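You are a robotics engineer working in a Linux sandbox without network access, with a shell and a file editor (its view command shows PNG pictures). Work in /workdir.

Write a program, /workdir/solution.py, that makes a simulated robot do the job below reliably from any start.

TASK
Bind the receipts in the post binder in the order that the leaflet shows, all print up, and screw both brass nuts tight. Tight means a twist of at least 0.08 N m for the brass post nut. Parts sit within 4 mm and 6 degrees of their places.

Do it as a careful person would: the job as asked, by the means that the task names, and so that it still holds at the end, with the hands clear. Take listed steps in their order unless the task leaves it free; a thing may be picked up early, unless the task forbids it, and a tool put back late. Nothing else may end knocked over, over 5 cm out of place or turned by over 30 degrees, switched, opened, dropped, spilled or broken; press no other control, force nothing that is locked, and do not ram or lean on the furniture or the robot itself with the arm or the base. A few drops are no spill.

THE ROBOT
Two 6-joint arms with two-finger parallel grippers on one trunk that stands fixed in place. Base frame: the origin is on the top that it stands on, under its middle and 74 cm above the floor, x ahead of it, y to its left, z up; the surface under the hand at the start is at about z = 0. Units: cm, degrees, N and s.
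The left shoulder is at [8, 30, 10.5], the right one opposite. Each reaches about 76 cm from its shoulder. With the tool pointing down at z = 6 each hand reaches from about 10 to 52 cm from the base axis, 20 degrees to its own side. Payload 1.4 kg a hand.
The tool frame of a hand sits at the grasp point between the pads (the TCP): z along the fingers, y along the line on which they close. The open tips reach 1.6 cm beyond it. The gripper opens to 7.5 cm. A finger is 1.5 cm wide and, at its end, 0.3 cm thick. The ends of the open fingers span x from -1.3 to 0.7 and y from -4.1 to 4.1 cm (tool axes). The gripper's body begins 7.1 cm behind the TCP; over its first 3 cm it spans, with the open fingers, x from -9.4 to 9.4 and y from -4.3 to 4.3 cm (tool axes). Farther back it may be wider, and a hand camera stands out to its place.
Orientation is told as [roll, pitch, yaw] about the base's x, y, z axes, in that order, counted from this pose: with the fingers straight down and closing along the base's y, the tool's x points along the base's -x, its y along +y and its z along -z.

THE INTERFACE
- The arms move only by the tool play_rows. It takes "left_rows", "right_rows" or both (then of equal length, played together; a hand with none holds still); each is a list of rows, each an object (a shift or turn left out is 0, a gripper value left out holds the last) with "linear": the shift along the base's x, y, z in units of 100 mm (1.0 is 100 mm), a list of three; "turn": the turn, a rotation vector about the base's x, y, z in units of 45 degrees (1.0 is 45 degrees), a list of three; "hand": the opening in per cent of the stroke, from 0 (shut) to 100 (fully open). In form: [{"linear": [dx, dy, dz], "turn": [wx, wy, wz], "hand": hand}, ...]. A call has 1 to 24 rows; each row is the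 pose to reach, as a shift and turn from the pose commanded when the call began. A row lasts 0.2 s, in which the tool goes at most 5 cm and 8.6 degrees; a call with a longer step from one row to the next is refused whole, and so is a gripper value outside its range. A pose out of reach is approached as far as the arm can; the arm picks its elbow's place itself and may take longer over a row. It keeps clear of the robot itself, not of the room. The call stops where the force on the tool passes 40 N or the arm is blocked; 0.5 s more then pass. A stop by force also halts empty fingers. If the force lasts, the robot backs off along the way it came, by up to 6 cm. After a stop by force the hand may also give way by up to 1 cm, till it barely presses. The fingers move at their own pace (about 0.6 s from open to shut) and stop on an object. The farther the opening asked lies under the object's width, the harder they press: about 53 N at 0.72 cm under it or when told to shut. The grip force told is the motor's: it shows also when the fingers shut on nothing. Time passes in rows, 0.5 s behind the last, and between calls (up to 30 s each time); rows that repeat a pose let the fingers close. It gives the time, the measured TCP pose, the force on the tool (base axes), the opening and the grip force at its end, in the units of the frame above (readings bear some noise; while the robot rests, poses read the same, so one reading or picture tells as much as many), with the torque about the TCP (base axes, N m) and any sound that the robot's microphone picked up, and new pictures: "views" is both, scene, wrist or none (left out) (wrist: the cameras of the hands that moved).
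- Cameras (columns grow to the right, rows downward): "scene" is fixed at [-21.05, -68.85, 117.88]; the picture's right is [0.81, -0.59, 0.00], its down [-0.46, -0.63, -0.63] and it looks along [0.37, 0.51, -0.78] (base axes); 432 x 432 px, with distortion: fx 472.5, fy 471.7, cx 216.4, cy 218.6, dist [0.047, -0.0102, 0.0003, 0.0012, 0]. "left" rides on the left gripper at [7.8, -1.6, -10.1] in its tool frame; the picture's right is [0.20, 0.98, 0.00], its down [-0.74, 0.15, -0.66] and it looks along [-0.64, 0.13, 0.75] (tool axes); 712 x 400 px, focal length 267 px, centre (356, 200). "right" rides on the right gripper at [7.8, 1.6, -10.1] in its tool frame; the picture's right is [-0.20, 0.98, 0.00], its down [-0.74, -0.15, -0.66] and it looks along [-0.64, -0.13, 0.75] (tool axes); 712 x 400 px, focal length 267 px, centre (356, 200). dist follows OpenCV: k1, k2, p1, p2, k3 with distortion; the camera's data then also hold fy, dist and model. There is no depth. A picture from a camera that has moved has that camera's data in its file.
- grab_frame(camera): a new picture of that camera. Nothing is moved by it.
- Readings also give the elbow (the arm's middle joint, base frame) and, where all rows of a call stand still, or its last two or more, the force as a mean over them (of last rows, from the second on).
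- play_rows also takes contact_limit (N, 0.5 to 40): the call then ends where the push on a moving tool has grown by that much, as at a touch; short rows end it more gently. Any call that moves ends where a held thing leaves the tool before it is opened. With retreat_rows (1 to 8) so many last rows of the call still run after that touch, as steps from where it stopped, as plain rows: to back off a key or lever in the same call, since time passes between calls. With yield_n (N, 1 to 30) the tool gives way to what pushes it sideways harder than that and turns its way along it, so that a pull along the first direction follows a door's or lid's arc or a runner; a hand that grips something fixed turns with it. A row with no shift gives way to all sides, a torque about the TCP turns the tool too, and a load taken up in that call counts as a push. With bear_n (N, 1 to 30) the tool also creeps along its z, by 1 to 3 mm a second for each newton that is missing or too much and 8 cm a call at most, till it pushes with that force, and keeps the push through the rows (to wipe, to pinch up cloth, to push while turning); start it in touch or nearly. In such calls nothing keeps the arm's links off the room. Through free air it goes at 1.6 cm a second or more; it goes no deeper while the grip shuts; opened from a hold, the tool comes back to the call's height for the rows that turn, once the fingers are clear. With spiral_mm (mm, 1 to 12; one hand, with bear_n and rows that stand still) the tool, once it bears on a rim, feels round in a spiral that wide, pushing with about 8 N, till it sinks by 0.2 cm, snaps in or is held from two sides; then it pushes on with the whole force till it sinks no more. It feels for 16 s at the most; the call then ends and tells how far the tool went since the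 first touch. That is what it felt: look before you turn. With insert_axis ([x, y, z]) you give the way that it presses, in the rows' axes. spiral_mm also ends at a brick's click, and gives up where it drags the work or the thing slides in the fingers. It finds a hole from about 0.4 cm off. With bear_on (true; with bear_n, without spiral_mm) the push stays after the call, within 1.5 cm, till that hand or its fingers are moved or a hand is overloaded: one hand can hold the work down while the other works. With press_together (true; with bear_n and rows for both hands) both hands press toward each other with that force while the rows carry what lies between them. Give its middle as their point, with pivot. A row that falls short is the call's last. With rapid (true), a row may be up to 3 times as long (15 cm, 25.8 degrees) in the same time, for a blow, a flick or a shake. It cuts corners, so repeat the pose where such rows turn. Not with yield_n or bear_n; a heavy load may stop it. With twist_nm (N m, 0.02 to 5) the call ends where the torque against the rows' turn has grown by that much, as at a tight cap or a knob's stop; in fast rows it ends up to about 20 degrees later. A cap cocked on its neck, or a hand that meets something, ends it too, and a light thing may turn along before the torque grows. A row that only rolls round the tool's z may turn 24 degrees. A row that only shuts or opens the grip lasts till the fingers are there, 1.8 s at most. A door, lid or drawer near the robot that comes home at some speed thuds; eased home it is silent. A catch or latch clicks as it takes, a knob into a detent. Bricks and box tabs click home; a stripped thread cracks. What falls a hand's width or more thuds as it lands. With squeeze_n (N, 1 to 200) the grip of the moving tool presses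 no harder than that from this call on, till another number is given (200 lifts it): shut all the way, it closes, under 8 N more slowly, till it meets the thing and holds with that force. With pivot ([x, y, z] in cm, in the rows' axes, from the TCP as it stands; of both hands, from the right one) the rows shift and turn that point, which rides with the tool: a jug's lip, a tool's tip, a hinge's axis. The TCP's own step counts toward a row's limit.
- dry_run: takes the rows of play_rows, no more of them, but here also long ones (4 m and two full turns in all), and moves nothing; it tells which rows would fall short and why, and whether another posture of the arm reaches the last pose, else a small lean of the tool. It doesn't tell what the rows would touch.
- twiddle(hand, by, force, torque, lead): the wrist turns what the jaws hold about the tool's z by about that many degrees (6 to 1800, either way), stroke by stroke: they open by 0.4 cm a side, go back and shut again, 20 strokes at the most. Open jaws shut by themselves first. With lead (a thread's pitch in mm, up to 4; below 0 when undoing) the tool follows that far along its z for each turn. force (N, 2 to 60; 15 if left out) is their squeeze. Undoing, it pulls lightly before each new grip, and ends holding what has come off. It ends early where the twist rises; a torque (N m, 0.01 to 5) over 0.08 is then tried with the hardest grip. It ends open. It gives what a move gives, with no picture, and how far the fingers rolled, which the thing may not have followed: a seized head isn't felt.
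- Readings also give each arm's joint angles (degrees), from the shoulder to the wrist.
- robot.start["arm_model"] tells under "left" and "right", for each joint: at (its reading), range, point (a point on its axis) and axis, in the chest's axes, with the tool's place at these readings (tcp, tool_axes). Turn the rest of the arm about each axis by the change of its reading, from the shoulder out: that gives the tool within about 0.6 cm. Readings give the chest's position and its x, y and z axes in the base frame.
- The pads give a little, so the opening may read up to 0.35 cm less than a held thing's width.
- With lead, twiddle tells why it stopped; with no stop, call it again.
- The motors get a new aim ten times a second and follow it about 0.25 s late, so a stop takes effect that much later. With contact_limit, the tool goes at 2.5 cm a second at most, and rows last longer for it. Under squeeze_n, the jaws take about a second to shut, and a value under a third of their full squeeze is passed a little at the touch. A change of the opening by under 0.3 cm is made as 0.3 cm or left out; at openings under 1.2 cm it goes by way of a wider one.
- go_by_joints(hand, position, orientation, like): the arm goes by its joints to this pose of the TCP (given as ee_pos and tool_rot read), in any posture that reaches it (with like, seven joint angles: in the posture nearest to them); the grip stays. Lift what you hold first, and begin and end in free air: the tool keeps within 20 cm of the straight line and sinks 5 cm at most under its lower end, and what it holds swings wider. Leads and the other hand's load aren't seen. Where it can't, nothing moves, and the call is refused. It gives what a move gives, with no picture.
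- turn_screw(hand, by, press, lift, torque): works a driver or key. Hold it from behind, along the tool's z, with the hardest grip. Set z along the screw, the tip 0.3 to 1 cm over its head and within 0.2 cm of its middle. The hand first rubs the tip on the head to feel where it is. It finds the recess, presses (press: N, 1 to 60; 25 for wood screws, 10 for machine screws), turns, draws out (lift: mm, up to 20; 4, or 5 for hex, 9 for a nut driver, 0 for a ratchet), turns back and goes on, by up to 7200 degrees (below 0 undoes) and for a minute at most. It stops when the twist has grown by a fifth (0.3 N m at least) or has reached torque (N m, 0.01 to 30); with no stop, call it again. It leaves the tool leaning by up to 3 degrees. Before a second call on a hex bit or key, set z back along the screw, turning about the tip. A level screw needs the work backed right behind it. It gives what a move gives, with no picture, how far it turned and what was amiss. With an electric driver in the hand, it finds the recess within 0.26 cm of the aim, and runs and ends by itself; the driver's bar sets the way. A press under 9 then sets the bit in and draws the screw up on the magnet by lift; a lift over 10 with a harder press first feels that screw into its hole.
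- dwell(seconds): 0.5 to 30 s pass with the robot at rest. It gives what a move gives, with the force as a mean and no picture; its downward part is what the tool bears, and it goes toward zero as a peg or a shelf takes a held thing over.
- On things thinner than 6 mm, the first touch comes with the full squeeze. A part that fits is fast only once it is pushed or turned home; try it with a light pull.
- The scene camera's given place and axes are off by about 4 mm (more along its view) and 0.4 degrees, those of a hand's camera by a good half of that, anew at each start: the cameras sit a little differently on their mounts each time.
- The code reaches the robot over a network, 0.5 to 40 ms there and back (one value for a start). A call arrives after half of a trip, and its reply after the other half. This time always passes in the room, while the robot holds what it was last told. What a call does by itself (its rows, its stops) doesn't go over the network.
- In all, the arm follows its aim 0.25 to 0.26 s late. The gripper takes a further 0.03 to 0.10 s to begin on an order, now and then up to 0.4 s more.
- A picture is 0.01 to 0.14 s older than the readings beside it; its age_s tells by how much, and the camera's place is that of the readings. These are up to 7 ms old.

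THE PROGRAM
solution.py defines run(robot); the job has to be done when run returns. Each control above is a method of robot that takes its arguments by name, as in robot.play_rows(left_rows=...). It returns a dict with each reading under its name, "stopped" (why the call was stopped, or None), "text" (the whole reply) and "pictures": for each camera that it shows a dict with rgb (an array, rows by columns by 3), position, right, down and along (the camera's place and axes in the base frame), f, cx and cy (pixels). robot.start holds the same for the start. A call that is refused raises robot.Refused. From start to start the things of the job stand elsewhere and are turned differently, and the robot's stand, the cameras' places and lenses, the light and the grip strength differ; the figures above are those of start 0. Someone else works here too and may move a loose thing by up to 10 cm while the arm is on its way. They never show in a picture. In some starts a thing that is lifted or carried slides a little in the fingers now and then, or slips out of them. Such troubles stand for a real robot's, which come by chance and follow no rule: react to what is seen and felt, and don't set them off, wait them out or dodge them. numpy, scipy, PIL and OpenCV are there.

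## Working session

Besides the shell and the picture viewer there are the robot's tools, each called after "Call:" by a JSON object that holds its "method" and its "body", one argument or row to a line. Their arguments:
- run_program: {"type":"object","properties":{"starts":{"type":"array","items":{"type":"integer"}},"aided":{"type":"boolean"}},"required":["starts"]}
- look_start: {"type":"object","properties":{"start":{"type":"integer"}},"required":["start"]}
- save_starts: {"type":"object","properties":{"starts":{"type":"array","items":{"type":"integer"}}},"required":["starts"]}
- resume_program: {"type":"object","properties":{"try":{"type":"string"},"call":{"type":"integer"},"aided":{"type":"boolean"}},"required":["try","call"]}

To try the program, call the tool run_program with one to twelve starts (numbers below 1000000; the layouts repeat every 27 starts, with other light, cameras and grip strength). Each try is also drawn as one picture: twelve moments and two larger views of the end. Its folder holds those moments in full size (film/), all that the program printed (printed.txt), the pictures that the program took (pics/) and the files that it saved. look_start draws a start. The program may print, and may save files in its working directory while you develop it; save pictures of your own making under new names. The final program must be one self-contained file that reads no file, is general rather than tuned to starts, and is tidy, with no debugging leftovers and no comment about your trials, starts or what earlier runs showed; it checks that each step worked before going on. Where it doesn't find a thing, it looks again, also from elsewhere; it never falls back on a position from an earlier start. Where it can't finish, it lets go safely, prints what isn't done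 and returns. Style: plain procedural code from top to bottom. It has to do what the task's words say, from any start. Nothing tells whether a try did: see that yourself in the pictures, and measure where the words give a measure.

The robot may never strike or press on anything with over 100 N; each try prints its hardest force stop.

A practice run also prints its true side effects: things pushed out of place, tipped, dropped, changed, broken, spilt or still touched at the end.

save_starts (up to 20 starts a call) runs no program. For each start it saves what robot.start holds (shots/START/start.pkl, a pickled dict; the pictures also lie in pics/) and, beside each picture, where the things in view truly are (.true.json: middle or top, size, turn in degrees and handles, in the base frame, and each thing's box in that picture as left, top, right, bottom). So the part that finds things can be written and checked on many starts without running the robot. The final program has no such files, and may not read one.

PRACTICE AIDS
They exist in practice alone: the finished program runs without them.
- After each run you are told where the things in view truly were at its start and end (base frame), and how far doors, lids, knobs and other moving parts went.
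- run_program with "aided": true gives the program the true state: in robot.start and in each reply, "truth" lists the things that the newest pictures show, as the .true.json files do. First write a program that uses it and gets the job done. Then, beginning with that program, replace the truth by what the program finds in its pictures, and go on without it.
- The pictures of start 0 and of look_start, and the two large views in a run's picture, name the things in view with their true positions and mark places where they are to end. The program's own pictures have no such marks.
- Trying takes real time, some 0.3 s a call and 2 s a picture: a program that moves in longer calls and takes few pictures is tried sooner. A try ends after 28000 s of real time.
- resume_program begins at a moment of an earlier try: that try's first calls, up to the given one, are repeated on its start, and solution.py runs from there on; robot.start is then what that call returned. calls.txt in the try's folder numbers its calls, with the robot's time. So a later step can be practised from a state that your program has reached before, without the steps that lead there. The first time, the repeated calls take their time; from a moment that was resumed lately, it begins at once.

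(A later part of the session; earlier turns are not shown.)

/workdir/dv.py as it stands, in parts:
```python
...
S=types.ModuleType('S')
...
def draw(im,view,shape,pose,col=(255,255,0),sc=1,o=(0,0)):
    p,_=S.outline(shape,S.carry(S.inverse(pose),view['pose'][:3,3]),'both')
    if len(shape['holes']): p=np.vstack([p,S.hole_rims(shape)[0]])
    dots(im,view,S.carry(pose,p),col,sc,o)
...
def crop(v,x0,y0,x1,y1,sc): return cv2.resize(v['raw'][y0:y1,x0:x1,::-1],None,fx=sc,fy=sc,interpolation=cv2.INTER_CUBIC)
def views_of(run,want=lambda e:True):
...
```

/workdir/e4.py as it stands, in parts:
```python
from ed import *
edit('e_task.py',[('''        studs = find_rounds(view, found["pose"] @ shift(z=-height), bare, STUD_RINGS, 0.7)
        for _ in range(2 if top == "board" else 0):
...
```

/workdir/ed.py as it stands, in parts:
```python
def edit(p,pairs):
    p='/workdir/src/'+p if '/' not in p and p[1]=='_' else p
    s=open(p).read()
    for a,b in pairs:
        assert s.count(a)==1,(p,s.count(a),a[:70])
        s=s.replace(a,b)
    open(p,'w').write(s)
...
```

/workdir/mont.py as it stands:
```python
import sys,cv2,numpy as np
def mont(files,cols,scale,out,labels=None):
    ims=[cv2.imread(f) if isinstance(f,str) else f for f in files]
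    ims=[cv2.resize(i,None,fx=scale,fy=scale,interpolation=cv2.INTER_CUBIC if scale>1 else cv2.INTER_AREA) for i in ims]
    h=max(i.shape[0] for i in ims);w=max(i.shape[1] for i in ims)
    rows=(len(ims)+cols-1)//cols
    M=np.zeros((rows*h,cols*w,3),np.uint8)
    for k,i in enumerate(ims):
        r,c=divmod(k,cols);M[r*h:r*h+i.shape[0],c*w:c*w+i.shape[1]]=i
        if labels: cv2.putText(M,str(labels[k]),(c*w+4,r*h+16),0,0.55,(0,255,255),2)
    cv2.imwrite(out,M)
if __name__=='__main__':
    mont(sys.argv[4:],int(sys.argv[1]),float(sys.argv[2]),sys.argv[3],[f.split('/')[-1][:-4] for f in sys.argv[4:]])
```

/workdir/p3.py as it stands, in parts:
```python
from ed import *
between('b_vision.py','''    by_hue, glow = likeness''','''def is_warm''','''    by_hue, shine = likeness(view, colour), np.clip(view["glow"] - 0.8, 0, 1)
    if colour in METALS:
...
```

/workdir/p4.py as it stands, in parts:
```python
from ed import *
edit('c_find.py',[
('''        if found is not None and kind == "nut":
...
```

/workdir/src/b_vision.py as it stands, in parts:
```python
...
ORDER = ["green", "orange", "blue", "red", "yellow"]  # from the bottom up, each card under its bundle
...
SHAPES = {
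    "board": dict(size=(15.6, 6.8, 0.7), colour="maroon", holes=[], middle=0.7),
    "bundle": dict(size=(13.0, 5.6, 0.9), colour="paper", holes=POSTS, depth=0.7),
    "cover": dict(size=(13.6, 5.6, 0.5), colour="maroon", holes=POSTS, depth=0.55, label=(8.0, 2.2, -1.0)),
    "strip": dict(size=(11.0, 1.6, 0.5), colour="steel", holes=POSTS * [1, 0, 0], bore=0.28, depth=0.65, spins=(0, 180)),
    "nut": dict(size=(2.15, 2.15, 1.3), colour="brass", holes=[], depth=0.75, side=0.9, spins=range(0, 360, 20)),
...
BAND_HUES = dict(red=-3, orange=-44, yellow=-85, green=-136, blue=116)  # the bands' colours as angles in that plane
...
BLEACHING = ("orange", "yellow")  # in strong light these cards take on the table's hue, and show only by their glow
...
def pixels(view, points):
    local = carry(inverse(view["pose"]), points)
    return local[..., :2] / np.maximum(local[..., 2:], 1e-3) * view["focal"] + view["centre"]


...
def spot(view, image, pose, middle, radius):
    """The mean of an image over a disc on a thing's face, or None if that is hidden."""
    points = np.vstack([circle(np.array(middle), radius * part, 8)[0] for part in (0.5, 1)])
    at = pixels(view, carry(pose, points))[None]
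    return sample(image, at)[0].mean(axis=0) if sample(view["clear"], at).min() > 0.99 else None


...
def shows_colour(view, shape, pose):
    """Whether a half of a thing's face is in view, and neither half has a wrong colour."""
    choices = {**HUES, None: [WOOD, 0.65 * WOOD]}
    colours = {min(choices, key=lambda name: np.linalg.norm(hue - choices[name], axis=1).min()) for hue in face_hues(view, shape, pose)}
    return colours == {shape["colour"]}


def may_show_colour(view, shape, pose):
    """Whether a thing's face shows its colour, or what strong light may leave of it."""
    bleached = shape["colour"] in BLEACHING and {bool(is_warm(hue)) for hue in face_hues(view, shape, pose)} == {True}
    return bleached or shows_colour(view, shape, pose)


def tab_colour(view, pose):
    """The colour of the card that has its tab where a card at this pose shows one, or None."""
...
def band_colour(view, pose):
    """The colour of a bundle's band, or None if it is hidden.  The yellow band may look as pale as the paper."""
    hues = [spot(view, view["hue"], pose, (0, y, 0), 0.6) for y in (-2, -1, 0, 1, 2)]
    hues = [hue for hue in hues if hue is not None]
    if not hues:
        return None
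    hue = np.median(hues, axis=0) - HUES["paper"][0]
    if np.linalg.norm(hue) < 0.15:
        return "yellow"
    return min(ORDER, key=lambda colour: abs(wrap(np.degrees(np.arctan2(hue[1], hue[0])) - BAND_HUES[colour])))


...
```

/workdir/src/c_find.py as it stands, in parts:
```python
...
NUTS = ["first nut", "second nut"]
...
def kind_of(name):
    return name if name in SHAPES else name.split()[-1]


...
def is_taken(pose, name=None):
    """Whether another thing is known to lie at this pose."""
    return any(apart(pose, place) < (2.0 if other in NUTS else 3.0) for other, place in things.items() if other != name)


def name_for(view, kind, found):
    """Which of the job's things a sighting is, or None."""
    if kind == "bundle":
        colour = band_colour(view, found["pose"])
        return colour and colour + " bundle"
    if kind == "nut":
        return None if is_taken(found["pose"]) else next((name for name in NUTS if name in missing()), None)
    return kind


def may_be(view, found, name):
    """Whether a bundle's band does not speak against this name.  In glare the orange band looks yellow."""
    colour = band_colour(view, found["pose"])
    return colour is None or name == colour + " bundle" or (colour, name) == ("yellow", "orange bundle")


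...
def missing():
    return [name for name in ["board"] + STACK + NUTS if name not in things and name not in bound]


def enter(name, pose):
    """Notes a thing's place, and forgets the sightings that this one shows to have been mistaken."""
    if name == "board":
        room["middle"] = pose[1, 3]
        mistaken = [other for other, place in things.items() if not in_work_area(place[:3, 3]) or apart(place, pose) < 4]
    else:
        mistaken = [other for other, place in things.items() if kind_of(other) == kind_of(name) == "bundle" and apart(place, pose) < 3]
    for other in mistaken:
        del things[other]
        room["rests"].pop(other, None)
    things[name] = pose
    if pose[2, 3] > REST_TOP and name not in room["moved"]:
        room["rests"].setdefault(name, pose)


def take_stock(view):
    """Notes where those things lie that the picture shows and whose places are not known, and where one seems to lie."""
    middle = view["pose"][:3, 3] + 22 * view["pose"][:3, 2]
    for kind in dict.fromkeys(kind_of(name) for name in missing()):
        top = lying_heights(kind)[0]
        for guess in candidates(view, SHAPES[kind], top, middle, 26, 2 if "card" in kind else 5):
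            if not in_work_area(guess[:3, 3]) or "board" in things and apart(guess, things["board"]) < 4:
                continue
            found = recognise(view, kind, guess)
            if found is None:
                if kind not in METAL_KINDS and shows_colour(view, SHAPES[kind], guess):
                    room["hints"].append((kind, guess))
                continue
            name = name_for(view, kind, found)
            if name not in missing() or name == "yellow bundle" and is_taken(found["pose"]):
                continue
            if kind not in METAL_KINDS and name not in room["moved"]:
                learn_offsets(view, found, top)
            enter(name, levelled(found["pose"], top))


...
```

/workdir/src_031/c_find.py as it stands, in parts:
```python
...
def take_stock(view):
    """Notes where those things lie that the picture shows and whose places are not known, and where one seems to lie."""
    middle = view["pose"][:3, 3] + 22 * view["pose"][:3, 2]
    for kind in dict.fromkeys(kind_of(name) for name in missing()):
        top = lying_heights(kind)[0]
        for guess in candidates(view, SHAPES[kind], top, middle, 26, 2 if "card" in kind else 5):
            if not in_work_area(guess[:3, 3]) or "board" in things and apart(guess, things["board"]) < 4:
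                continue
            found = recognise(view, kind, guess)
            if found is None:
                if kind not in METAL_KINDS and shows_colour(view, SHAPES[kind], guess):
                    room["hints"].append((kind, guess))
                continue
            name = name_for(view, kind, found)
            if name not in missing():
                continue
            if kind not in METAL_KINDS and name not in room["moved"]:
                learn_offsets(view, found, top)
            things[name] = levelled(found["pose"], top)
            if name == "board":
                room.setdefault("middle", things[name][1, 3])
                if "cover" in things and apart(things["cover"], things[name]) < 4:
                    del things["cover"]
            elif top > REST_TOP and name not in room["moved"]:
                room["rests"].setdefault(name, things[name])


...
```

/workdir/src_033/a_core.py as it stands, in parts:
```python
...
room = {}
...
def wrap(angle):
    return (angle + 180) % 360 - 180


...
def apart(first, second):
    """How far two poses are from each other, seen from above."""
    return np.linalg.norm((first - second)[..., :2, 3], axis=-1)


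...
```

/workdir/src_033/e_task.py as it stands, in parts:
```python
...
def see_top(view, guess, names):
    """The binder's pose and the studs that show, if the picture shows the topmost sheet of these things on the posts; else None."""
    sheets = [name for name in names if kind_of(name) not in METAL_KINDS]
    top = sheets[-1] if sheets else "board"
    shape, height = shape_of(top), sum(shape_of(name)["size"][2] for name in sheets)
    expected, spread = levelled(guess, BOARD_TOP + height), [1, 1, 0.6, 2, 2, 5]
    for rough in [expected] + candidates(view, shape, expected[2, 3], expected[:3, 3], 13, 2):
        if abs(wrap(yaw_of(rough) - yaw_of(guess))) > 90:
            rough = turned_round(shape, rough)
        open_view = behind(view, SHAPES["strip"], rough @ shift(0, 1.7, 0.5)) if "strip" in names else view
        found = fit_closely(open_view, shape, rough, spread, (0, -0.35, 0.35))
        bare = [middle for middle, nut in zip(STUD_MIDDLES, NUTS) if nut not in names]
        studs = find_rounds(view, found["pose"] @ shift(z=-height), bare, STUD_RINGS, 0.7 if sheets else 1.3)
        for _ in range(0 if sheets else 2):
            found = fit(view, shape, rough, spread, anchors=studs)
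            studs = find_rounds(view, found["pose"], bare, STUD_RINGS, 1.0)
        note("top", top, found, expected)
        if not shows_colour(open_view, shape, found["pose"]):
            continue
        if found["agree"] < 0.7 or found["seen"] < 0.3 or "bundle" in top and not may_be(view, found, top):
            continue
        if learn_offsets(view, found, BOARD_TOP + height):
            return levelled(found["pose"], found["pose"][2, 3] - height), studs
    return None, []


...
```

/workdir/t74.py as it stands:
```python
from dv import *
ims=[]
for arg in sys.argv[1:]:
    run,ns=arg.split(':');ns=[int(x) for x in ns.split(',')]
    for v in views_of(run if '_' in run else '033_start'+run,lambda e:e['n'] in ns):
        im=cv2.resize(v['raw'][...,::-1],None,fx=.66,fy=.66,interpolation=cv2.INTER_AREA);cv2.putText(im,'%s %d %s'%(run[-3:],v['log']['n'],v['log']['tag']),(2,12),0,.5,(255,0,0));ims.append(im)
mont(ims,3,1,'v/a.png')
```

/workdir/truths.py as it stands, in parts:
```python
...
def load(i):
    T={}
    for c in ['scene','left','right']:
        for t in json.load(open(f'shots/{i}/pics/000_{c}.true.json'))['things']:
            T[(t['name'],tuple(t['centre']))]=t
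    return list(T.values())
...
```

```bash
cat /tmp/bash_jobs.1000/9307b762152e/stdout | cut -c1-200 | head -60; cat /tmp/bash_jobs.1000/9307b762152e/stderr | head
```

```text
1294 views 12 fp Counter({'bundle': 5, 'orange card': 3, 'strip': 2, 'nut': 2})
033_start216 308 bundle [15.83  7.35  0.21] ag 0.98 m 1.07 d 17.1
033_start216 337 bundle [15.84  7.3   0.2 ] ag 0.98 m 1.06 d 17.1
033_start216 363 bundle [15.91  7.33  0.23] ag 0.98 m 1.14 d 17.0
033_start216 367 bundle [15.96  7.29  0.29] ag 0.93 m 1.03 d 16.9
031_start60 941 strip [36.45 22.34  3.02] ag 0.82 m 0.54 d 5.2
031_start60 941 strip [36.45 22.34  3.02] ag 0.82 m 0.54 d 5.2
031_start65 10 nut [ 30.64 -11.81   1.4 ] ag 0.79 m 2.00 d 5.2
031_start65 10 nut [ 30.64 -11.81   1.4 ] ag 0.79 m 2.00 d 5.2
031_start78 13 bundle [ 30.45 -17.29   1.17] ag 0.82 m 2.31 d 8.6
033_start239 171 orange card [42.51  3.05  2.56] ag 0.83 m 0.51 d 67.7
033_start239 238 orange card [42.8   3.23  2.37] ag 0.83 m 0.43 d 68.0
033_start239 320 orange card [43.01  3.09  2.25] ag 0.84 m 0.45 d 67.9
Counter({('yellow', 'yellow'): 132, ('orange', 'orange'): 85, ('blue', 'blue'): 75, ('green', 'green'): 69, ('red', 'red'): 64, ('orange', 'yellow'): 12, ('orange', 'red'): 2, ('green', 'red'): 1})
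('031_start77', 273, 'orange', array([ 0.07, -0.29]), 'yellow')
('031_start81', 331, 'green', array([1.03, 0.01]), 'red')
('033_start216', 7, 'orange', array([-0.04, -0.12]), 'yellow')
('033_start216', 35, 'orange', array([ 0.09, -0.2 ]), 'yellow')
('033_start216', 160, 'orange', array([-0.04, -0.18]), 'yellow')
('033_start216', 162, 'orange', array([ 0.03, -0.19]), 'yellow')
('033_start216', 345, 'orange', array([ 1.03, -0.03]), 'red')
('033_start216', 371, 'orange', array([ 1.11, -0.03]), 'red')
('031_start71', 409, 'orange', array([-0.  , -0.36]), 'yellow')
('033_start239', 163, 'orange', array([ 0.02, -0.16]), 'yellow')
('033_start239', 230, 'orange', array([ 0.04, -0.16]), 'yellow')
('033_start239', 251, 'orange', array([ 0.  , -0.22]), 'yellow')
('033_start239', 299, 'orange', array([ 0.07, -0.16]), 'yellow')
('033_start241', 7, 'orange', array([ 0.  , -0.21]), 'yellow')
[0.02 0.15 0.67 0.79 1.12]

real	25m9.316s
user	48m4.764s
sys	0m4.086s
```

```bash
cd /workdir && cat > t83.py <<'EOF'
from dv import *
A,B=(pickle.load(open('fp_%d.pkl'%i,'rb')) for i in(0,1));ims=[]
for f in [f for f in A[0]+B[0] if f[1] in(308,941,171,13)]:
    for v in views_of(f[0],lambda e:e['n']==f[1]):
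        u=S.pixels(v,f[3][:3,3]);x0=int(np.clip(u[0]-120,0,472));y0=int(np.clip(u[1]-90,0,220));im=crop(v,x0,y0,x0+240,y0+180,1.5);draw(im,v,S.SHAPES[f[2]],f[3],sc=1.5,o=(x0,y0));ims.append(im)
        print(f[:3],S.tab_colour(v,f[3]),S.shows_colour(v,S.SHAPES[f[2]],f[3]) if f[2]!='strip' else '',[S.spot(v,v['rgb'],f[3],(x,1.7,0),.3) for x in(-5.5,-2.5,-1,1,2.5,5.5)])
mont(ims,4,1,'v/a.png')
EOF
python t83.py | cut -c1-330
```

```text
('033_start216', 308, 'bundle') None True [array([254.34, 254.34, 205.95], dtype=float32), array([254.52, 254.72, 217.87], dtype=float32), array([254.63, 254.68, 216.71], dtype=float32), array([254.82, 254.58, 220.25], dtype=float32), array([253.95, 254.23, 222.49], dtype=float32), None]
('031_start60', 941, 'strip') None  [array([76.14, 53.  , 58.58], dtype=float32), array([72.96, 52.12, 56.75], dtype=float32), array([71.08, 50.1 , 54.49], dtype=float32), array([68.47, 48.3 , 53.03], dtype=float32), array([57.87, 39.5 , 43.82], dtype=float32), array([52.64, 36.88, 39.71], dtype=float32)]
('031_start60', 941, 'strip') None  [array([76.14, 53.  , 58.58], dtype=float32), array([72.96, 52.12, 56.75], dtype=float32), array([71.08, 50.1 , 54.49], dtype=float32), array([68.47, 48.3 , 53.03], dtype=float32), array([57.87, 39.5 , 43.82], dtype=float32), array([52.64, 36.88, 39.71], dtype=float32)]
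('031_start78', 13, 'bundle') None True [None, None, array([171.39, 134.31, 100.63], dtype=float32), array([123.61,  96.49,  74.2 ], dtype=float32), array([235.2 , 231.88, 226.41], dtype=float32), array([237.35, 233.93, 228.88], dtype=float32)]
('033_start239', 171, 'orange card') None True [array([137.68, 100.66,  58.92], dtype=float32), array([136.41,  99.99,  59.24], dtype=float32), array([137.65, 101.06,  58.72], dtype=float32), array([120.61,  86.66,  49.34], dtype=float32), None, None]
```

View /workdir/v/a.png

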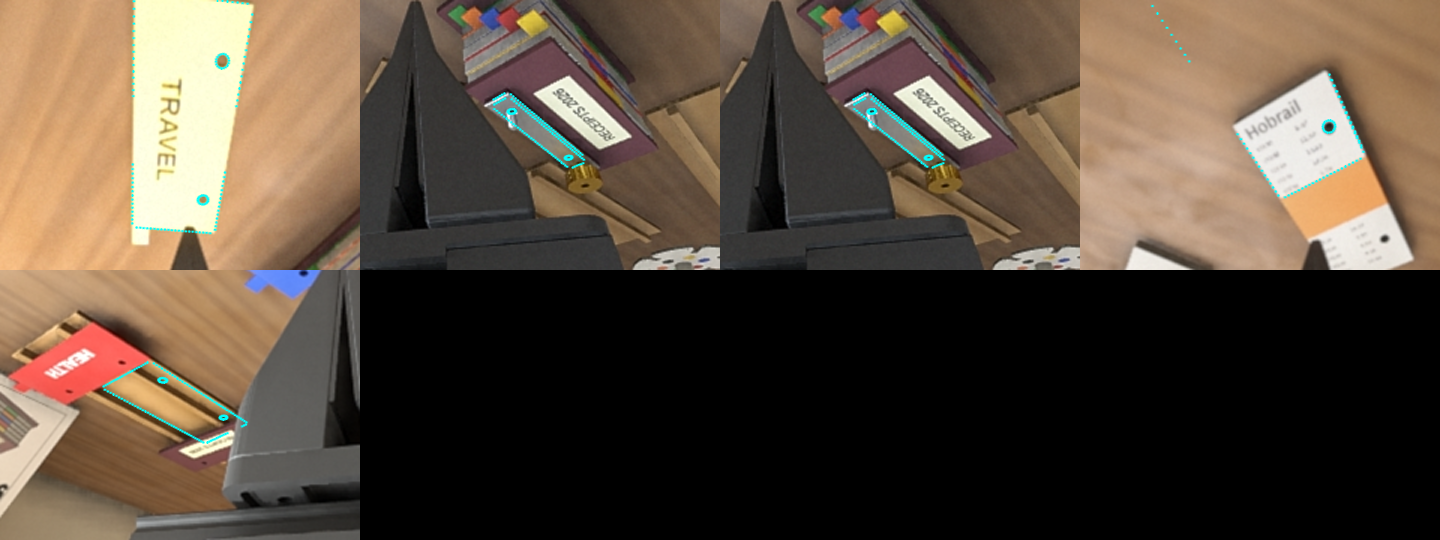

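```bash
cd /workdir && cat > p5.py <<'EOF'
from ed import *
edit('b_vision.py',[
('''    """The colour of a bundle's band, or None if it is hidden.  The yellow band may look as pale as the paper."""''',
 '''    """The colour of a bundle's band, or None if it is hidden.  In strong light the orange and the yellow band are both "pale"."""'''),
('''    if np.linalg.norm(hue) < 0.15:
        return "yellow"
    return min(ORDER, key=lambda colour: abs(wrap(np.degrees(np.arctan2(hue[1], hue[0])) - BAND_HUES[colour])))
''','''    colour = min(ORDER, key=lambda colour: abs(wrap(np.degrees(np.arctan2(hue[1], hue[0])) - BAND_HUES[colour])))
    return "pale" if np.linalg.norm(hue) < (0.45 if colour == "yellow" else 0.15) else colour
'''),
])
edit('c_find.py',[
('''    """Which of the job's things a sighting is, or None."""
    if kind == "bundle":
        colour = band_colour(view, found["pose"])
        return colour and colour + " bundle"
''','''    """Which of the job's things a sighting is, or None.  A pale band counts as yellow, unless the orange one is nowhere else."""
    if kind == "bundle":
        colour = band_colour(view, found["pose"])
        if colour != "pale":
            return colour and colour + " bundle"
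        if is_taken(found["pose"], "yellow bundle"):
            return None
        return "orange bundle" if "orange bundle" in missing() and "orange bundle" in room["vain searches"] else "yellow bundle"
'''),
('''    """Whether a bundle's band does not speak against this name.  In glare the orange band looks yellow."""
    colour = band_colour(view, found["pose"])
    return colour is None or name == colour + " bundle" or (colour, name) == ("yellow", "orange bundle")
''','''    """Whether a bundle's band does not speak against this name."""
    colour = shape_colour = name.split()[0]
    return band_colour(view, found["pose"]) in (None, colour, "pale" if colour in BLEACHING else None)
'''.replace('colour = shape_colour = ','colour = ')),
('''if kind_of(other) == kind_of(name) == "bundle" and apart(place, pose) < 3]''','''if kind_of(other) == "bundle" and name not in NUTS and apart(place, pose) < 3]'''),
('''            if name not in missing() or name == "yellow bundle" and is_taken(found["pose"]):
''','''            if name not in missing():
'''),
])
edit('e_task.py',[('''        if not shows_colour(open_view, shape, found["pose"]):''','''        if not may_show_colour(open_view, shape, found["pose"]):''')])
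EOF
python p5.py; ./nt 033_start227 395 440 40 200 | grep -v "stud"; ./nt 033_start221 362 385 20 200 | grep -v stud;  ./nt 033_start230 368 392 20 200 | grep -v stud
```

```text
[395] close strip [-0.21 -0.5 0.07] [ 0. 0. -1.47] T[48.2, 37.4] y-114.0 t0 z[1.3, 1.8]
[398] gripped [0.08 0.03 0.04] F [-5.0, -0.1, 3.2] T [-0.06, -0.07, -0.06] w 1.51 g 55.3
[400] held strip ag 0.81 seen 0.64 d [ 0.15 -0.02 -0.53] [ 0.18 -4.75 -0.71] T[48.2, 37.3] y-114.0 t1 z[5.6, 6.2] 
[402] held strip ag 0.81 seen 0.64 d [-0.02 -0.02 0.12] [-1.71 0.22 0.22] T[34.2, 37.7] y-90.0 t4 z[10.4, 11.8] 
[404] dip [-0.08 0.15] exp [-0.05 0.04] gap 0.51 sunk 0.85 F [-2.6, -1.2, -0.1] T [-0.08, -0.01, -0.03] w 1.51 g 54.4
[405] press strip 1.2 1.32
[406] press strip 2.3 1.43
[407] held strip ag 0.78 seen 0.64 d [-0.15 -0.05 0.35] [ 1.02 -4.08 -0.05] T[34.1, 37.9] y-90.0 t4 z[7.3, 7.9] 
[408] lowered [-0.12 0.11 0.44] F [6.8, 3.9, 5.2] T [0.22, 0.15, 0.08] w 1.51 g 54.8
[411] top cover ag 0.93 seen 0.47 d [-0.05 -0.09 0.04] [-0.46 0.14 0.23] T[32.4, 38.0] y-90.0 t0 z[6.1, 6.6] T[32.4, 37.4] y-90.0 t0 z[0.0, 8.3]
[411] top strip ag 1.00 seen 1.00 d [-0.06 -0.03 0.71] [-0.11 -1.51 0.7 ] T[34.0, 37.9] y-90.0 t0 z[7.4, 7.9] T[32.4, 37.4] y-90.0 t0 z[0.0, 8.3]
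[411] == plan first nut left straight lean 0 along -0 [-4. 1.7 8.45] [ -0. -0. 120.] from [43.02 -0.67 1.3 ] [0. 0. 0.]
[414] top cover ag 0.96 seen 0.48 d [-0.13 0.09 0.05] [ 0.57 -1.33 -0.01] T[32.4, 38.0] y-90.0 t0 z[6.1, 6.6] T[32.4, 37.4] y-90.0 t0 z[0.0, 8.3]
[414] top strip ag 0.56 seen 1.00 d [-0.13 0.17 0.07] [-0.11 0.84 0.87] T[34.0, 37.9] y-90.0 t0 z[7.4, 7.9] T[32.4, 37.4] y-90.0 t0 z[0.0, 8.3]
[418] close first nut [-0.32 -0.53 0. ] [ 0. 0. -0.] N[29.1, -6.8, 0.7] y-178.0 t0 z[0.0, 1.3] N[43.4, -1.4, 0.7] y-142.0 t0 z[0.0, 1.3]
[419] !! play_rows None ['left hand out of reach, approached as far as the arm can: row 4 (row 4: joint 6 at its end (1 is at the shoulder); short by 0.1 cm and 8.0 degrees)']
[419] TROUBLE first nut a move was stopped
[420] TROUBLE recover a pose is out of reach
[421] TROUBLE recover a pose is out of reach
[422] TROUBLE recover a pose is out of reach
[422] == plan first nut left straight lean 8 along -0 [-4. 1.7 8.45] [ -0. -0. 120.] from [42.7 -1.2 1.3] [0. 0. 0.]
[426] top cover ag 0.98 seen 0.42 d [ 0.02 -0.06 0.12] [ 0.82 -1.15 0.25] T[32.4, 38.0] y-90.0 t0 z[6.1, 6.6] T[32.4, 37.4] y-90.0 t0 z[0.0, 8.3]
[426] top strip ag 0.88 seen 0.99 d [ 0.01 -0.08 0.56] [-0.43 -0.84 -0.08] T[34.0, 37.9] y-90.0 t0 z[7.4, 7.9] T[32.4, 37.4] y-90.0 t0 z[0.0, 8.3]
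[364] top yellow bundle ag 0.89 seen 1.00 d [-0.03 -0.15 0.13] [-0.31 -0.8 0.04] T[32.4, 27.9] y-91.0 t0 z[5.2, 6.1] T[32.5, 27.4] y-91.0 t0 z[0.0, 8.3]
[364] == plan cover left straight lean 16 along -1 [ 0. -0. 6.] [ 0. -0. 0.] from [45.3 60.73 1.8 ] [ 0. 0. -0.46]
[367] top yellow bundle ag 0.90 seen 0.86 d [ 0.06 0.1 -0.11] [-0.5 -0.06 0.04] T[32.4, 27.9] y-91.0 t0 z[5.2, 6.1] T[32.5, 27.4] y-91.0 t0 z[0.0, 8.3]
[370] close cover [ 0.27 -0.23 -0. ] [0. 0. 0.05] T[46.5, 60.4] y0.0 t0 z[1.3, 1.8]
[373] gripped [0.05 0.18 0.46] F [-1.8, -0.2, 2.6] T [-0.09, 0.06, -0.07] w 7.5 g 0.1
[373] TROUBLE cover the fingers do not get down beside it
[376] == plan cover left straight lean 24 along -1 [-0. 0. 6.] [-0. 0. 0.] from [45.57 60.5 1.8 ] [ 0. 0. -0.41]
[379] top yellow bundle ag 0.93 seen 0.77 d [ 0.04 -0.07 -0.11] [ 0.39 -0.13 -0.19] T[32.4, 27.9] y-91.0 t0 z[5.2, 6.1] T[32.5, 27.4] y-91.0 t0 z[0.0, 8.3]
[382] close cover [-0.04 -0.01 0. ] [0. 0. 0.33] T[46.5, 60.4] y0.0 t0 z[1.3, 1.8]
[369] top yellow bundle ag 0.88 seen 0.91 d [0.42 0.29 0.17] [ 0.44 -0.18 0.45] T[32.5, -22.3] y-89.0 t0 z[5.2, 6.1] T[32.5, -22.8] y-90.0 t0 z[0.0, 8.3]
[372] close cover [-3.59 0.44 0.04] [0. 0. 1.43] T[28.0, -10.9] y-159.0 t0 z[0.0, 0.5]
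[375] close cover [-0.09 0.05 -0.02] [0. 0. 0.14] T[28.0, -10.9] y-159.0 t0 z[0.0, 0.5]
[378] gripped [0.18 0.72 0.47] F [1.5, 0.7, 6.7] T [-0.22, 0.03, 0.15] w 7.47 g 0.1
[378] TROUBLE cover the fingers do not get down beside it
[382] == plan cover right flip lean 8 along 0 [-0. 0. 6.] [-0. 0. -0.] from [ 29.63 -10.8 0.52] [ -0. -0. -158.43]
[385] top yellow bundle ag 0.90 seen 0.82 d [ 0.05 -0.04 -0.08] [ 0.72 -0.18 0.95] T[32.5, -22.3] y-89.0 t0 z[5.2, 6.1] T[32.5, -22.8] y-90.0 t0 z[0.0, 8.3]
[388] close cover [ 0.06 -0.06 0.03] [ 0. 0. -0.45] T[28.0, -10.9] y-159.0 t0 z[0.0, 0.5]
[392] gripped [0.19 0.48 0.24] F [-0.4, -1.1, 5.7] T [-0.04, -0.02, 0.08] w 5.49 g 52.7
```

```bash
cd /workdir && ./nt 033_start230 340 372 20 200 | grep -E "==|TROUBLE|gripped"; ./nt 033_start230 392 400 20 200 | grep -v stud; sed -n '376,380p;389,393p' runs/033_start230/calls.txt | cut -c1-260; python t74.py 230:375,388,394 221:370,382
```

```text
[350] == relay cover left straight lean 0 along -0 [ 26. -11.6 0.5] [ -0. -0. -160.] from [44.48 10.26 1.8 ] [ 0. 0. -0.] 0
[356] gripped [-0.59 0.17 -0.11] F [0.6, 0.9, 3.3] T [-0.09, 0.16, -0.08] w 5.49 g 53.0
[363] == plan cover right flip lean -0 along 0 [-0. 0. 6.] [-0. -0. -0.] from [ 26. -11.6 0.5] [ -0. -0. -160.]
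[392] gripped [0.19 0.48 0.24] F [-0.4, -1.1, 5.7] T [-0.04, -0.02, 0.08] w 5.49 g 52.7
[394] held cover ag 0.92 seen 0.83 d [-0.02 -0.4 -0.04] [-0.4 0.09 -0.11] T[27.6, -10.9] y-158.0 t1 z[4.1, 4.9] 
[396] held cover ag 0.86 seen 0.84 d [-0.03 0.02 -0.07] [0.04 0.35 0.12] T[32.3, -22.0] y-89.0 t0 z[10.6, 11.2] 
[398] dip [ 0.03 -0.02] exp [0.09 0.04] gap 0.48 sunk 0.88 
[399] press cover 1.2 0.92
[400] press cover 2.3 0.88
376 737.6 s play_rows
377 740.1 s play_rows
378 742.6 s play_rows
379 743.4 s play_rows
380 744.3 s play_rows
389 766.4 s play_rows
390 768.9 s play_rows
391 771.4 s play_rows
392 772.8 s play_rows
393 774.1 s play_rows
```

View /workdir/v/a.png

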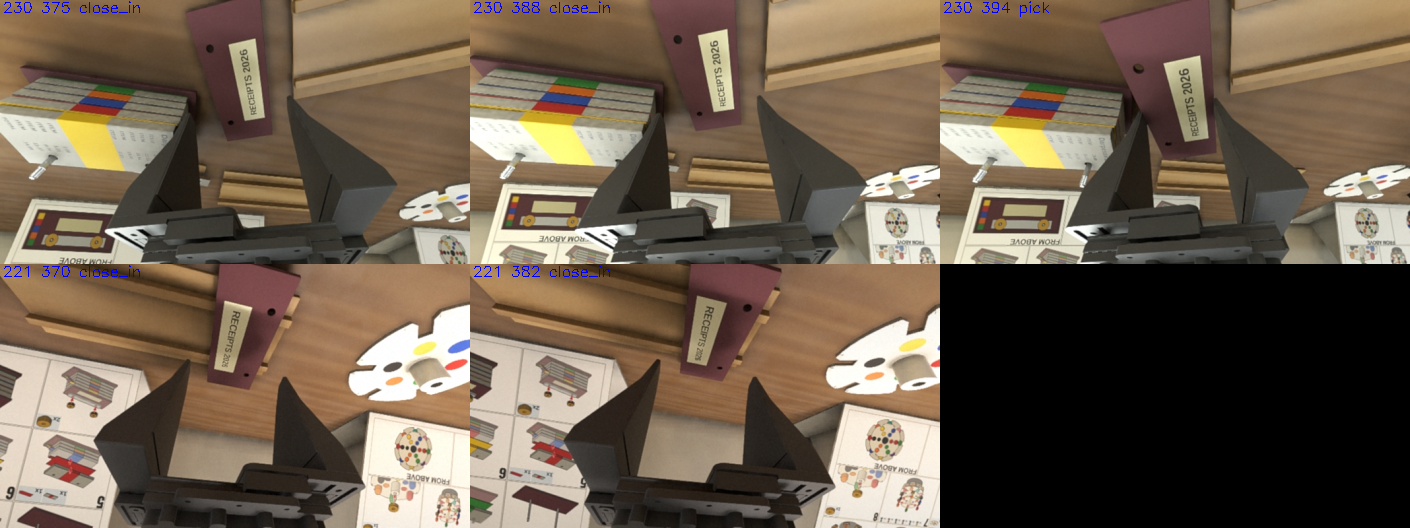

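```bash
cd /workdir && ./nt 033_start219 160 275 90 190 | grep -v "stud " | cut -c1-175
```

```text
[161] top orange card ag 0.90 seen 0.85 d [ 0.29 -0.84 0.25] [-0.54 0.15 1.75] T[32.4, 7.4] y-90.0 t0 z[1.8, 2.0] T[32.4, 7.5] y-90.0 t0 z[0.0, 8.3]
[164] top orange card ag 0.91 seen 0.85 d [-0.17 -0.3 0.31] [ 0.49 -1.32 -0.05] T[32.4, 7.4] y-90.0 t0 z[1.8, 2.0] T[32.4, 7.5] y-90.0 t0 z[0.0, 8.3]
[164] studs [ 0.07 -1.98 0.79 -3.91] [ 0.14 -0.07 -0.05 -0.32]
[167] close orange bundle [ 0.04 0.64 -0.04] [ 0. 0. -0.44] T[14.0, -3.9] y-21.0 t0 z[0.0, 0.9]
[169] gripped [ 0.05 -0.06 -0.13] F [1.8, -1.3, 4.9] T [-0.08, 0.21, 0.07] w 5.48 g 59.8
[171] held orange bundle ag 1.00 seen 0.90 d [-0.05 -0.05 0.02] [0.5 0.4 0.14] T[13.6, -3.8] y-21.0 t0 z[4.5, 5.4] 
[173] held orange bundle ag 0.95 seen 0.90 d [ 0.02 -0.01 0.01] [ 0.21 -0. -0.04] T[31.7, 7.9] y-90.0 t1 z[10.6, 11.8] 
[177] dip [-0.01 0.08] exp [0.04 0.06] gap 0.70 sunk 1.03 
[178] press orange bundle 1.2 1.08
[179] press orange bundle 2.3 1.31
[183] held orange bundle ag 0.94 seen 0.90 d [-0.01 0. 0. ] [ 0.14 2.46 -0.12] T[32.2, 7.9] y-91.0 t2 z[9.1, 10.3] 
[185] dip [ 0.04 -0.02] exp [0.04 0.06] gap 0.58 sunk 0.25 
[187] held orange bundle ag 0.99 seen 0.90 d [-0.04 0.03 -0.06] [0.2 0.41 0.14] T[32.3, 7.8] y-91.0 t1 z[9.5, 10.5] 
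[189] dip [0.03 0.02] exp [0.04 0.06] gap 0.57 sunk 0.26 
[191] held orange bundle ag 0.97 seen 0.90 d [-0. 0. -0.01] [0.08 0.4 0.02] T[32.3, 7.9] y-91.0 t0 z[9.7, 10.6] 
[194] dip [0.04 0.06] exp [0.04 0.06] gap 0.46 sunk 0.30 
[197] held orange bundle ag 0.95 seen 0.90 d [ 0.01 -0.01 0.02] [ 0.06 0.08 -0.03] T[32.2, 7.8] y-91.0 t1 z[10.0, 11.0] 
[199] dip [0.06 0.12] exp [0.04 0.06] gap 0.51 sunk 0.30 
[202] held orange bundle ag 0.97 seen 0.90 d [-0. 0. -0.01] [ 0.07 0.32 -0.07] T[32.3, 7.9] y-91.0 t0 z[9.7, 10.6] 
[204] dip [-0.19 0.1 ] exp [0.04 0.06] gap 0.55 sunk 0.27 
[206] held orange bundle ag 0.92 seen 0.90 d [ 0.01 -0.01 0.02] [-0.01 0.15 -0.07] T[32.1, 7.9] y-91.0 t0 z[9.4, 10.4] 
[208] dip [ 0.22 -0.05] exp [0.04 0.06] gap 0.83 sunk 0.27 
[212] held orange bundle ag 0.97 seen 0.90 d [-0.02 0.01 -0.03] [0.08 0.19 0.05] T[32.5, 7.8] y-91.0 t1 z[9.1, 10.1] 
[214] dip [0.15 0.3 ] exp [0.04 0.06] gap 0.78 sunk 1.01 
[215] press orange bundle 1.2 1.48
[216] press orange bundle 2.3 1.63
[219] held orange bundle ag 0.99 seen 0.90 d [-0.01 0. -0.01] [-0.03 -1.15 0.02] T[32.4, 8.2] y-91.0 t2 z[9.5, 10.8] 
[221] dip [-0.05 0.21] exp [0.04 0.06] gap 0.38 sunk 0.30 
[223] held orange bundle ag 0.97 seen 0.90 d [ 0.01 -0. 0.01] [-0.08 -0.04 -0. ] T[32.2, 8.1] y-91.0 t1 z[9.4, 10.4] 
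[225] dip [0.11 0.21] exp [0.04 0.06] gap 0.42 sunk 0.86 
[226] press orange bundle 1.2 1.16
[227] press orange bundle 2.3 1.19
[228] TROUBLE orange bundle the holes do not find the studs
[234] == plan orange bundle right flip lean 24 along 1 [0. 0. 2.2] [-0. -0. -0.] from [12.81 -3.8 0.9 ] [ 0. 0. -20.84]
[237] top orange card ag 0.73 seen 0.78 d [-0.35 0.17 -0.25] [0.29 0.36 0.39] T[32.4, 7.4] y-90.0 t0 z[1.8, 2.0] T[32.4, 7.5] y-90.0 t0 z[0.0, 8.3]
[237] studs [ 1.02 -0.43 0.5 -2.54] [ 0.15 -0.1 0.04 0.1 ]
[240] close orange bundle [ 0.21 0.53 -0.03] [ 0. 0. -1.63] T[14.3, -3.4] y-23.0 t0 z[0.0, 0.9]
[242] gripped [-0.05 -0.13 -0.15] F [-1.2, -3.9, 3.7] T [0.17, 0.04, -0.02] w 5.48 g 59.8
[244] held orange bundle ag 0.90 seen 0.88 d [-0.06 -0.13 0.02] [ 0.21 0.34 -0.06] T[14.2, -3.5] y-23.0 t1 z[4.5, 5.5] 
[246] held orange bundle ag 0.51 seen 0.86 d [1.48 0.23 0.88] [ 0.64 -2.79 -0.37] T[31.9, 8.1] y-89.0 t1 z[10.2, 11.5] 
[246] TROUBLE orange bundle it is not to be seen in the fingers
[252] == plan orange bundle right flip lean 16 along 1 [-0. 0. 2.2] [0. 0. 0.] from [13.08 -3.49 0.9 ] [ 0. 0. -22.52]
[255] top orange card ag 0.88 seen 0.84 d [ 0.04 -0.01 0.24] [ 0.23 -0.71 -0.27] T[32.4, 7.4] y-90.0 t0 z[1.8, 2.0] T[32.4, 7.5] y-90.0 t0 z[0.0, 8.3]
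[255] studs [ 0.12 -2.24 0.46 -4.18] [ 0.15 -0.06 -0.06 -0.19]
[258] close orange bundle [ 0.04 0.34 -0.04] [ 0. 0. -0.86] T[14.3, -3.4] y-24.0 t0 z[0.0, 0.9]
[260] gripped [ 0.06 -0.06 0.09] F [1.7, -1.4, 5.8] T [-0.12, 0.24, 0.06] w 5.48 g 60.2
[262] held orange bundle ag 1.00 seen 0.90 d [-0.04 -0.04 -0. ] [0.55 0.44 0.03] T[14.3, -3.5] y-24.0 t1 z[4.1, 5.1] 
[264] held orange bundle ag 0.94 seen 0.90 d [ 0.01 -0.01 0.01] [-0.03 -0.05 -0.09] T[31.8, 7.9] y-90.0 t1 z[10.5, 11.8] 
[268] dip [-0. 0.03] exp [0.04 0.06] gap 0.49 sunk 1.05 
[269] press orange bundle 1.2 1.14
[270] press orange bundle 2.3 1.58
[272] held orange bundle ag 0.99 seen 0.90 d [-0.06 0.03 -0.05] [ 0.4 -1.22 0.12] T[32.4, 8.1] y-90.0 t2 z[9.3, 10.7] 
[274] dip [0.08 0.01] exp [0.04 0.06] gap 0.96 sunk 0.33 
```

```bash
cd /workdir && ./nt 033_start219 276 300 30 190 | grep -v "stud " | cut -c1-175; ./nt 033_start219 126 144 30 190 | grep -v "stud " | cut -c1-175; python t74.py 219:164,173,183,237,246,255
```

```text
[276] held orange bundle ag 0.98 seen 0.90 d [-0. -0. 0.] [ 0.06 0.49 -0.01] T[32.4, 7.9] y-91.0 t0 z[9.5, 10.5] 
[278] dip [-0.01 0.15] exp [0.04 0.06] gap 0.76 sunk 1.02 
[279] press orange bundle 1.2 1.19
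[280] press orange bundle 2.3 1.59
[282] held orange bundle ag 0.95 seen 0.90 d [-0. -0. 0.01] [ 0.04 -0.81 0.03] T[32.4, 8.1] y-91.0 t1 z[9.5, 10.7] 
[285] dip [0.08 0.11] exp [0.04 0.06] gap 0.70 sunk 1.13 
[286] press orange bundle 1.2 1.21
[287] press orange bundle 2.3 3.71
[288] held orange bundle ag 0.92 seen 0.90 d [ 0.01 -0.01 0.02] [-0.12 0.61 -0.14] T[32.4, 8.1] y-91.0 t5 z[4.3, 6.5] 
[289] lowered [ 0. 0.09 -0.06] F [7.1, 7.9, 2.8] T [0.1, 0.07, 0.08] w 5.48 g 60.1
[292] top orange bundle ag 0.96 seen 0.70 d [-0.26 0.02 -0.19] [-0.14 0.9 0.19] T[32.4, 8.0] y-91.0 t0 z[2.0, 2.9] T[32.4, 7.5] y-90.0 t0 z[0.0, 8.3]
[292] studs [-0.04 1.06 -1.11 -2.23] [ 0.21 -0.03 0.16 -0.05]
[298] == relay blue card left straight lean -10 along 3 [16. 8.4 0.2] [ 0. 0. -60.] from [20.71 23.47 1.5 ] [ 0. 0. -2.13] 0
[129] dip [ 0.1 -0. ] exp [ 0.05 -0.05] gap 0.63 sunk 0.84 
[130] press orange card 1.2 0.91
[131] press orange card 2.3 1.01
[133] held orange card ag 1.00 seen 0.80 d [-0.01 -0. -0.01] [-0. -2.29 -0.01] T[32.4, 7.3] y-91.0 t3 z[9.4, 10.5] 
[137] dip [-0. -0.08] exp [ 0.05 -0.05] gap 0.55 sunk 0.82 
[138] press orange card 1.2 0.89
[139] press orange card 2.3 3.31
[140] held orange card ag 0.88 seen 0.77 d [-0.03 -0.01 -0.02] [ 0.58 -7.94 -0.25] T[32.3, 7.4] y-90.0 t5 z[4.4, 5.8] 
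[141] lowered [-0.06 0.07 0.01] F [2.9, 0.8, 3.5] T [-0.02, 0.1, -0.12] w 5.48 g 60.2
[144] top orange card ag 0.80 seen 1.00 d [-0.11 -0.12 0.39] [0.15 2.3 0.17] T[32.4, 7.4] y-90.0 t0 z[1.8, 2.0] T[32.4, 7.5] y-90.0 t0 z[0.0, 8.3]
[144] studs [-0.04 -0.74 0.13 -2.33] [-0.03 0.01 -0.16 -0.1 ]
[144] == plan orange bundle left straight lean 0 along -0 [ 0. -0. 2.2] [ 0. -0. 0.] from [15.98 -9.97 0.9 ] [ 0. 0. -23.9]
```

View /workdir/v/a.png

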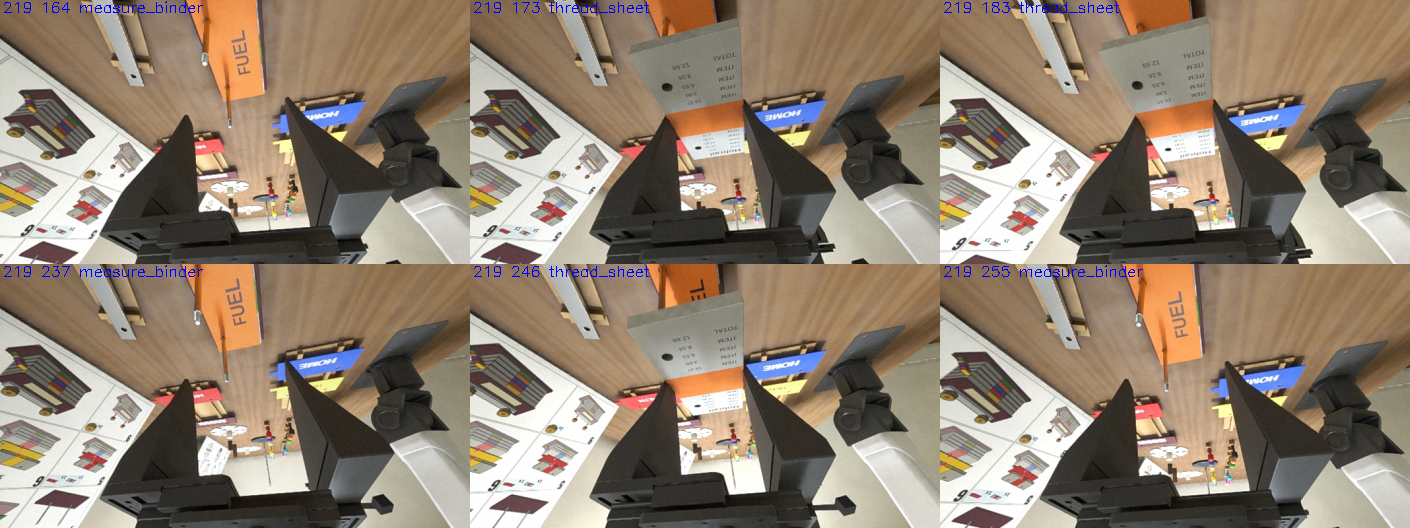

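```bash
cd /workdir && ./nt 033_start216 470 560 90 190 | grep -E "==|dip|press|TROUBLE|studs|top" | cut -c1-150; echo;  ./nt 033_start229 345 435 90 190 | grep -E "==|dip|press|TROUBLE|studs|top" | cut -c1-150
```

```text
[471] top cover ag 0.86 seen 0.97 d [-0.05 0. -0.04] [-0.14 -0.61 -0.19] T[32.4, 3.2] y-90.0 t0 z[6.1, 6.6] T[32.5, 2.5] y-90.0 t0 z[0.0, 8.3]
[471] studs [-0.46 0.51 0.82 0.95] [0.03 0.02 0.05 0.58]
[471] == plan strip right straight lean 16 along -1 [0. 1.7 6.5] [ -0. -0. 180.] from [48.84 -1.68 1.8 ] [ 0. 0. 65.65]
[477] top cover ag 0.89 seen 0.77 d [-0.08 -0.07 -0.09] [-0.01 -0.12 0.42] T[32.4, 3.2] y-90.0 t0 z[6.1, 6.6] T[32.5, 2.5] y-90.0 t0 z[0.0, 8.3]
[477] studs [-1. -0.04 -1.24 -1.41] [ 0.1 0.05 0.04 -0.19]
[489] dip [-0.01 0.03] exp [0.03 0.05] gap 0.45 sunk 0.23 F [-6.0, -7.5, -0.4] T [0.19, -0.07, 0.03] w 1.48 g 52.8
[493] dip [0.01 0.1 ] exp [0.03 0.05] gap 0.35 sunk 0.32 F [-7.7, -9.4, -1.6] T [0.21, -0.05, 0.03] w 1.48 g 53.6
[497] dip [0.14 0.02] exp [0.03 0.05] gap 0.58 sunk 0.30 F [-9.0, -10.0, -1.4] T [0.13, -0.07, 0.01] w 1.48 g 52.6
[501] dip [-0.05 -0.12] exp [0.03 0.05] gap 0.41 sunk 0.31 F [-6.2, -8.4, -0.4] T [0.15, -0.03, 0.03] w 1.48 g 53.3
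[507] dip [0.04 0.24] exp [0.03 0.05] gap 0.68 sunk 0.34 F [-7.5, -9.8, -1.3] T [0.18, -0.07, 0.02] w 1.48 g 53.0
[513] dip [-0.22 0. ] exp [0.03 0.05] gap 0.49 sunk 0.25 F [-7.5, -9.7, -1.9] T [0.16, -0.06, 0.0] w 1.48 g 53.1
[518] dip [ 0.12 -0.07] exp [0.03 0.05] gap 0.43 sunk 0.27 F [-7.2, -8.2, -1.4] T [0.15, -0.03, 0.05] w 1.48 g 52.7
[522] dip [0.15 0.19] exp [0.03 0.05] gap 0.71 sunk 0.30 F [-4.1, -5.1, 0.3] T [0.08, 0.0, 0.02] w 1.48 g 53.3
[527] dip [-0.06 0.15] exp [0.03 0.05] gap 0.57 sunk 0.25 F [-7.3, -9.1, -1.3] T [0.17, -0.07, 0.02] w 1.48 g 53.4
[534] dip [0.23 0.08] exp [0.03 0.05] gap 0.74 sunk 0.30 F [-9.2, -10.9, -2.1] T [0.19, -0.08, 0.03] w 1.48 g 52.6
[537] TROUBLE strip the holes do not find the studs
[544] == plan strip right straight lean 24 along -1 [-0. 1.7 6.5] [ -0. 0. 180.] from [48.07 -2.03 1.8 ] [ 0. 0. 64.59]
[547] top cover ag 0.93 seen 0.85 d [-0.16 -0.09 -0.14] [0.25 0.14 0.06] T[32.4, 3.2] y-90.0 t0 z[6.1, 6.6] T[32.5, 2.5] y-90.0 t0 z[0.0, 8.3]
[547] studs [-1.19 -0.1 -1.95 -1.4 ] [ 0.11 0.07 0.02 -0.09]
[560] dip [-0.03 0.08] exp [0.03 0.05] gap 0.51 sunk 0.81 F [-4.5, -7.0, -1.2] T [0.06, 0.0, 0.02] w 1.48 g 52.6

[350] dip [ 0.12 -0.08] exp [ 0.11 -0.09] gap 0.62 sunk 1.15 
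[351] press yellow card 1.2 2.26
[356] top yellow card ag 0.96 seen 0.93 d [-0.15 -0.09 0.02] [-0.64 -0.02 0.04] T[32.3, 7.4] y-90.0 t0 z[5.0, 5.2] T[32.4, 7.5] y-90.0 t0 z[0.0, 8.3]
[356] studs [ 1. 0.73 1.39 -0.12] [ 0.04 0.08 -0.05 0.22]
[356] == plan yellow bundle left straight lean 24 along -1 [0. 0. 5.5] [ 0. 0. -0.] from [42.01 -7.45 0.9 ] [0. 0. 5.71]
[359] top yellow card ag 0.97 seen 0.84 d [ 0.08 -0.12 -0.11] [-0.46 -0.24 -0.38] T[32.3, 7.4] y-90.0 t0 z[5.0, 5.2] T[32.4, 7.5] y-90.0 t0 z[0.0, 8.3
[359] studs [ 1.52 1. -2.86 -0.42] [-0.02 -0.05 -0.01 -1.89]
[372] dip [ 0.11 -0.06] exp [ 0.11 -0.08] gap 0.44 sunk 0.13 
[379] dip [ 0.04 -0.1 ] exp [ 0.11 -0.08] gap 0.61 sunk 0.08 
[383] dip [ 0.17 -0.11] exp [ 0.11 -0.08] gap 0.55 sunk 0.13 
[387] dip [0.07 0.03] exp [ 0.11 -0.08] gap 0.61 sunk 0.10 
[391] dip [ 0.19 -0.24] exp [ 0.11 -0.08] gap 0.57 sunk 0.08 
[395] dip [ 0.18 -0.06] exp [ 0.11 -0.08] gap 0.58 sunk 0.13 
[399] dip [-0.17 -0.2 ] exp [ 0.11 -0.08] gap 0.73 sunk 0.08 
[403] dip [0.31 0.15] exp [ 0.11 -0.08] gap 0.58 sunk 0.05 
[407] dip [-0.07 -0.28] exp [ 0.11 -0.08] gap 0.47 sunk 0.03 
[411] dip [-0.04 0.08] exp [ 0.11 -0.08] gap 0.60 sunk 0.07 
[412] TROUBLE yellow bundle the holes do not find the studs
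[423] == relay yellow bundle right straight lean 0 along -0 [20. -4.64 0.9 ] [ 0. 0. -40.] from [41.86 -7.9 0.9 ] [ 0. 0. -0.03] 0
```

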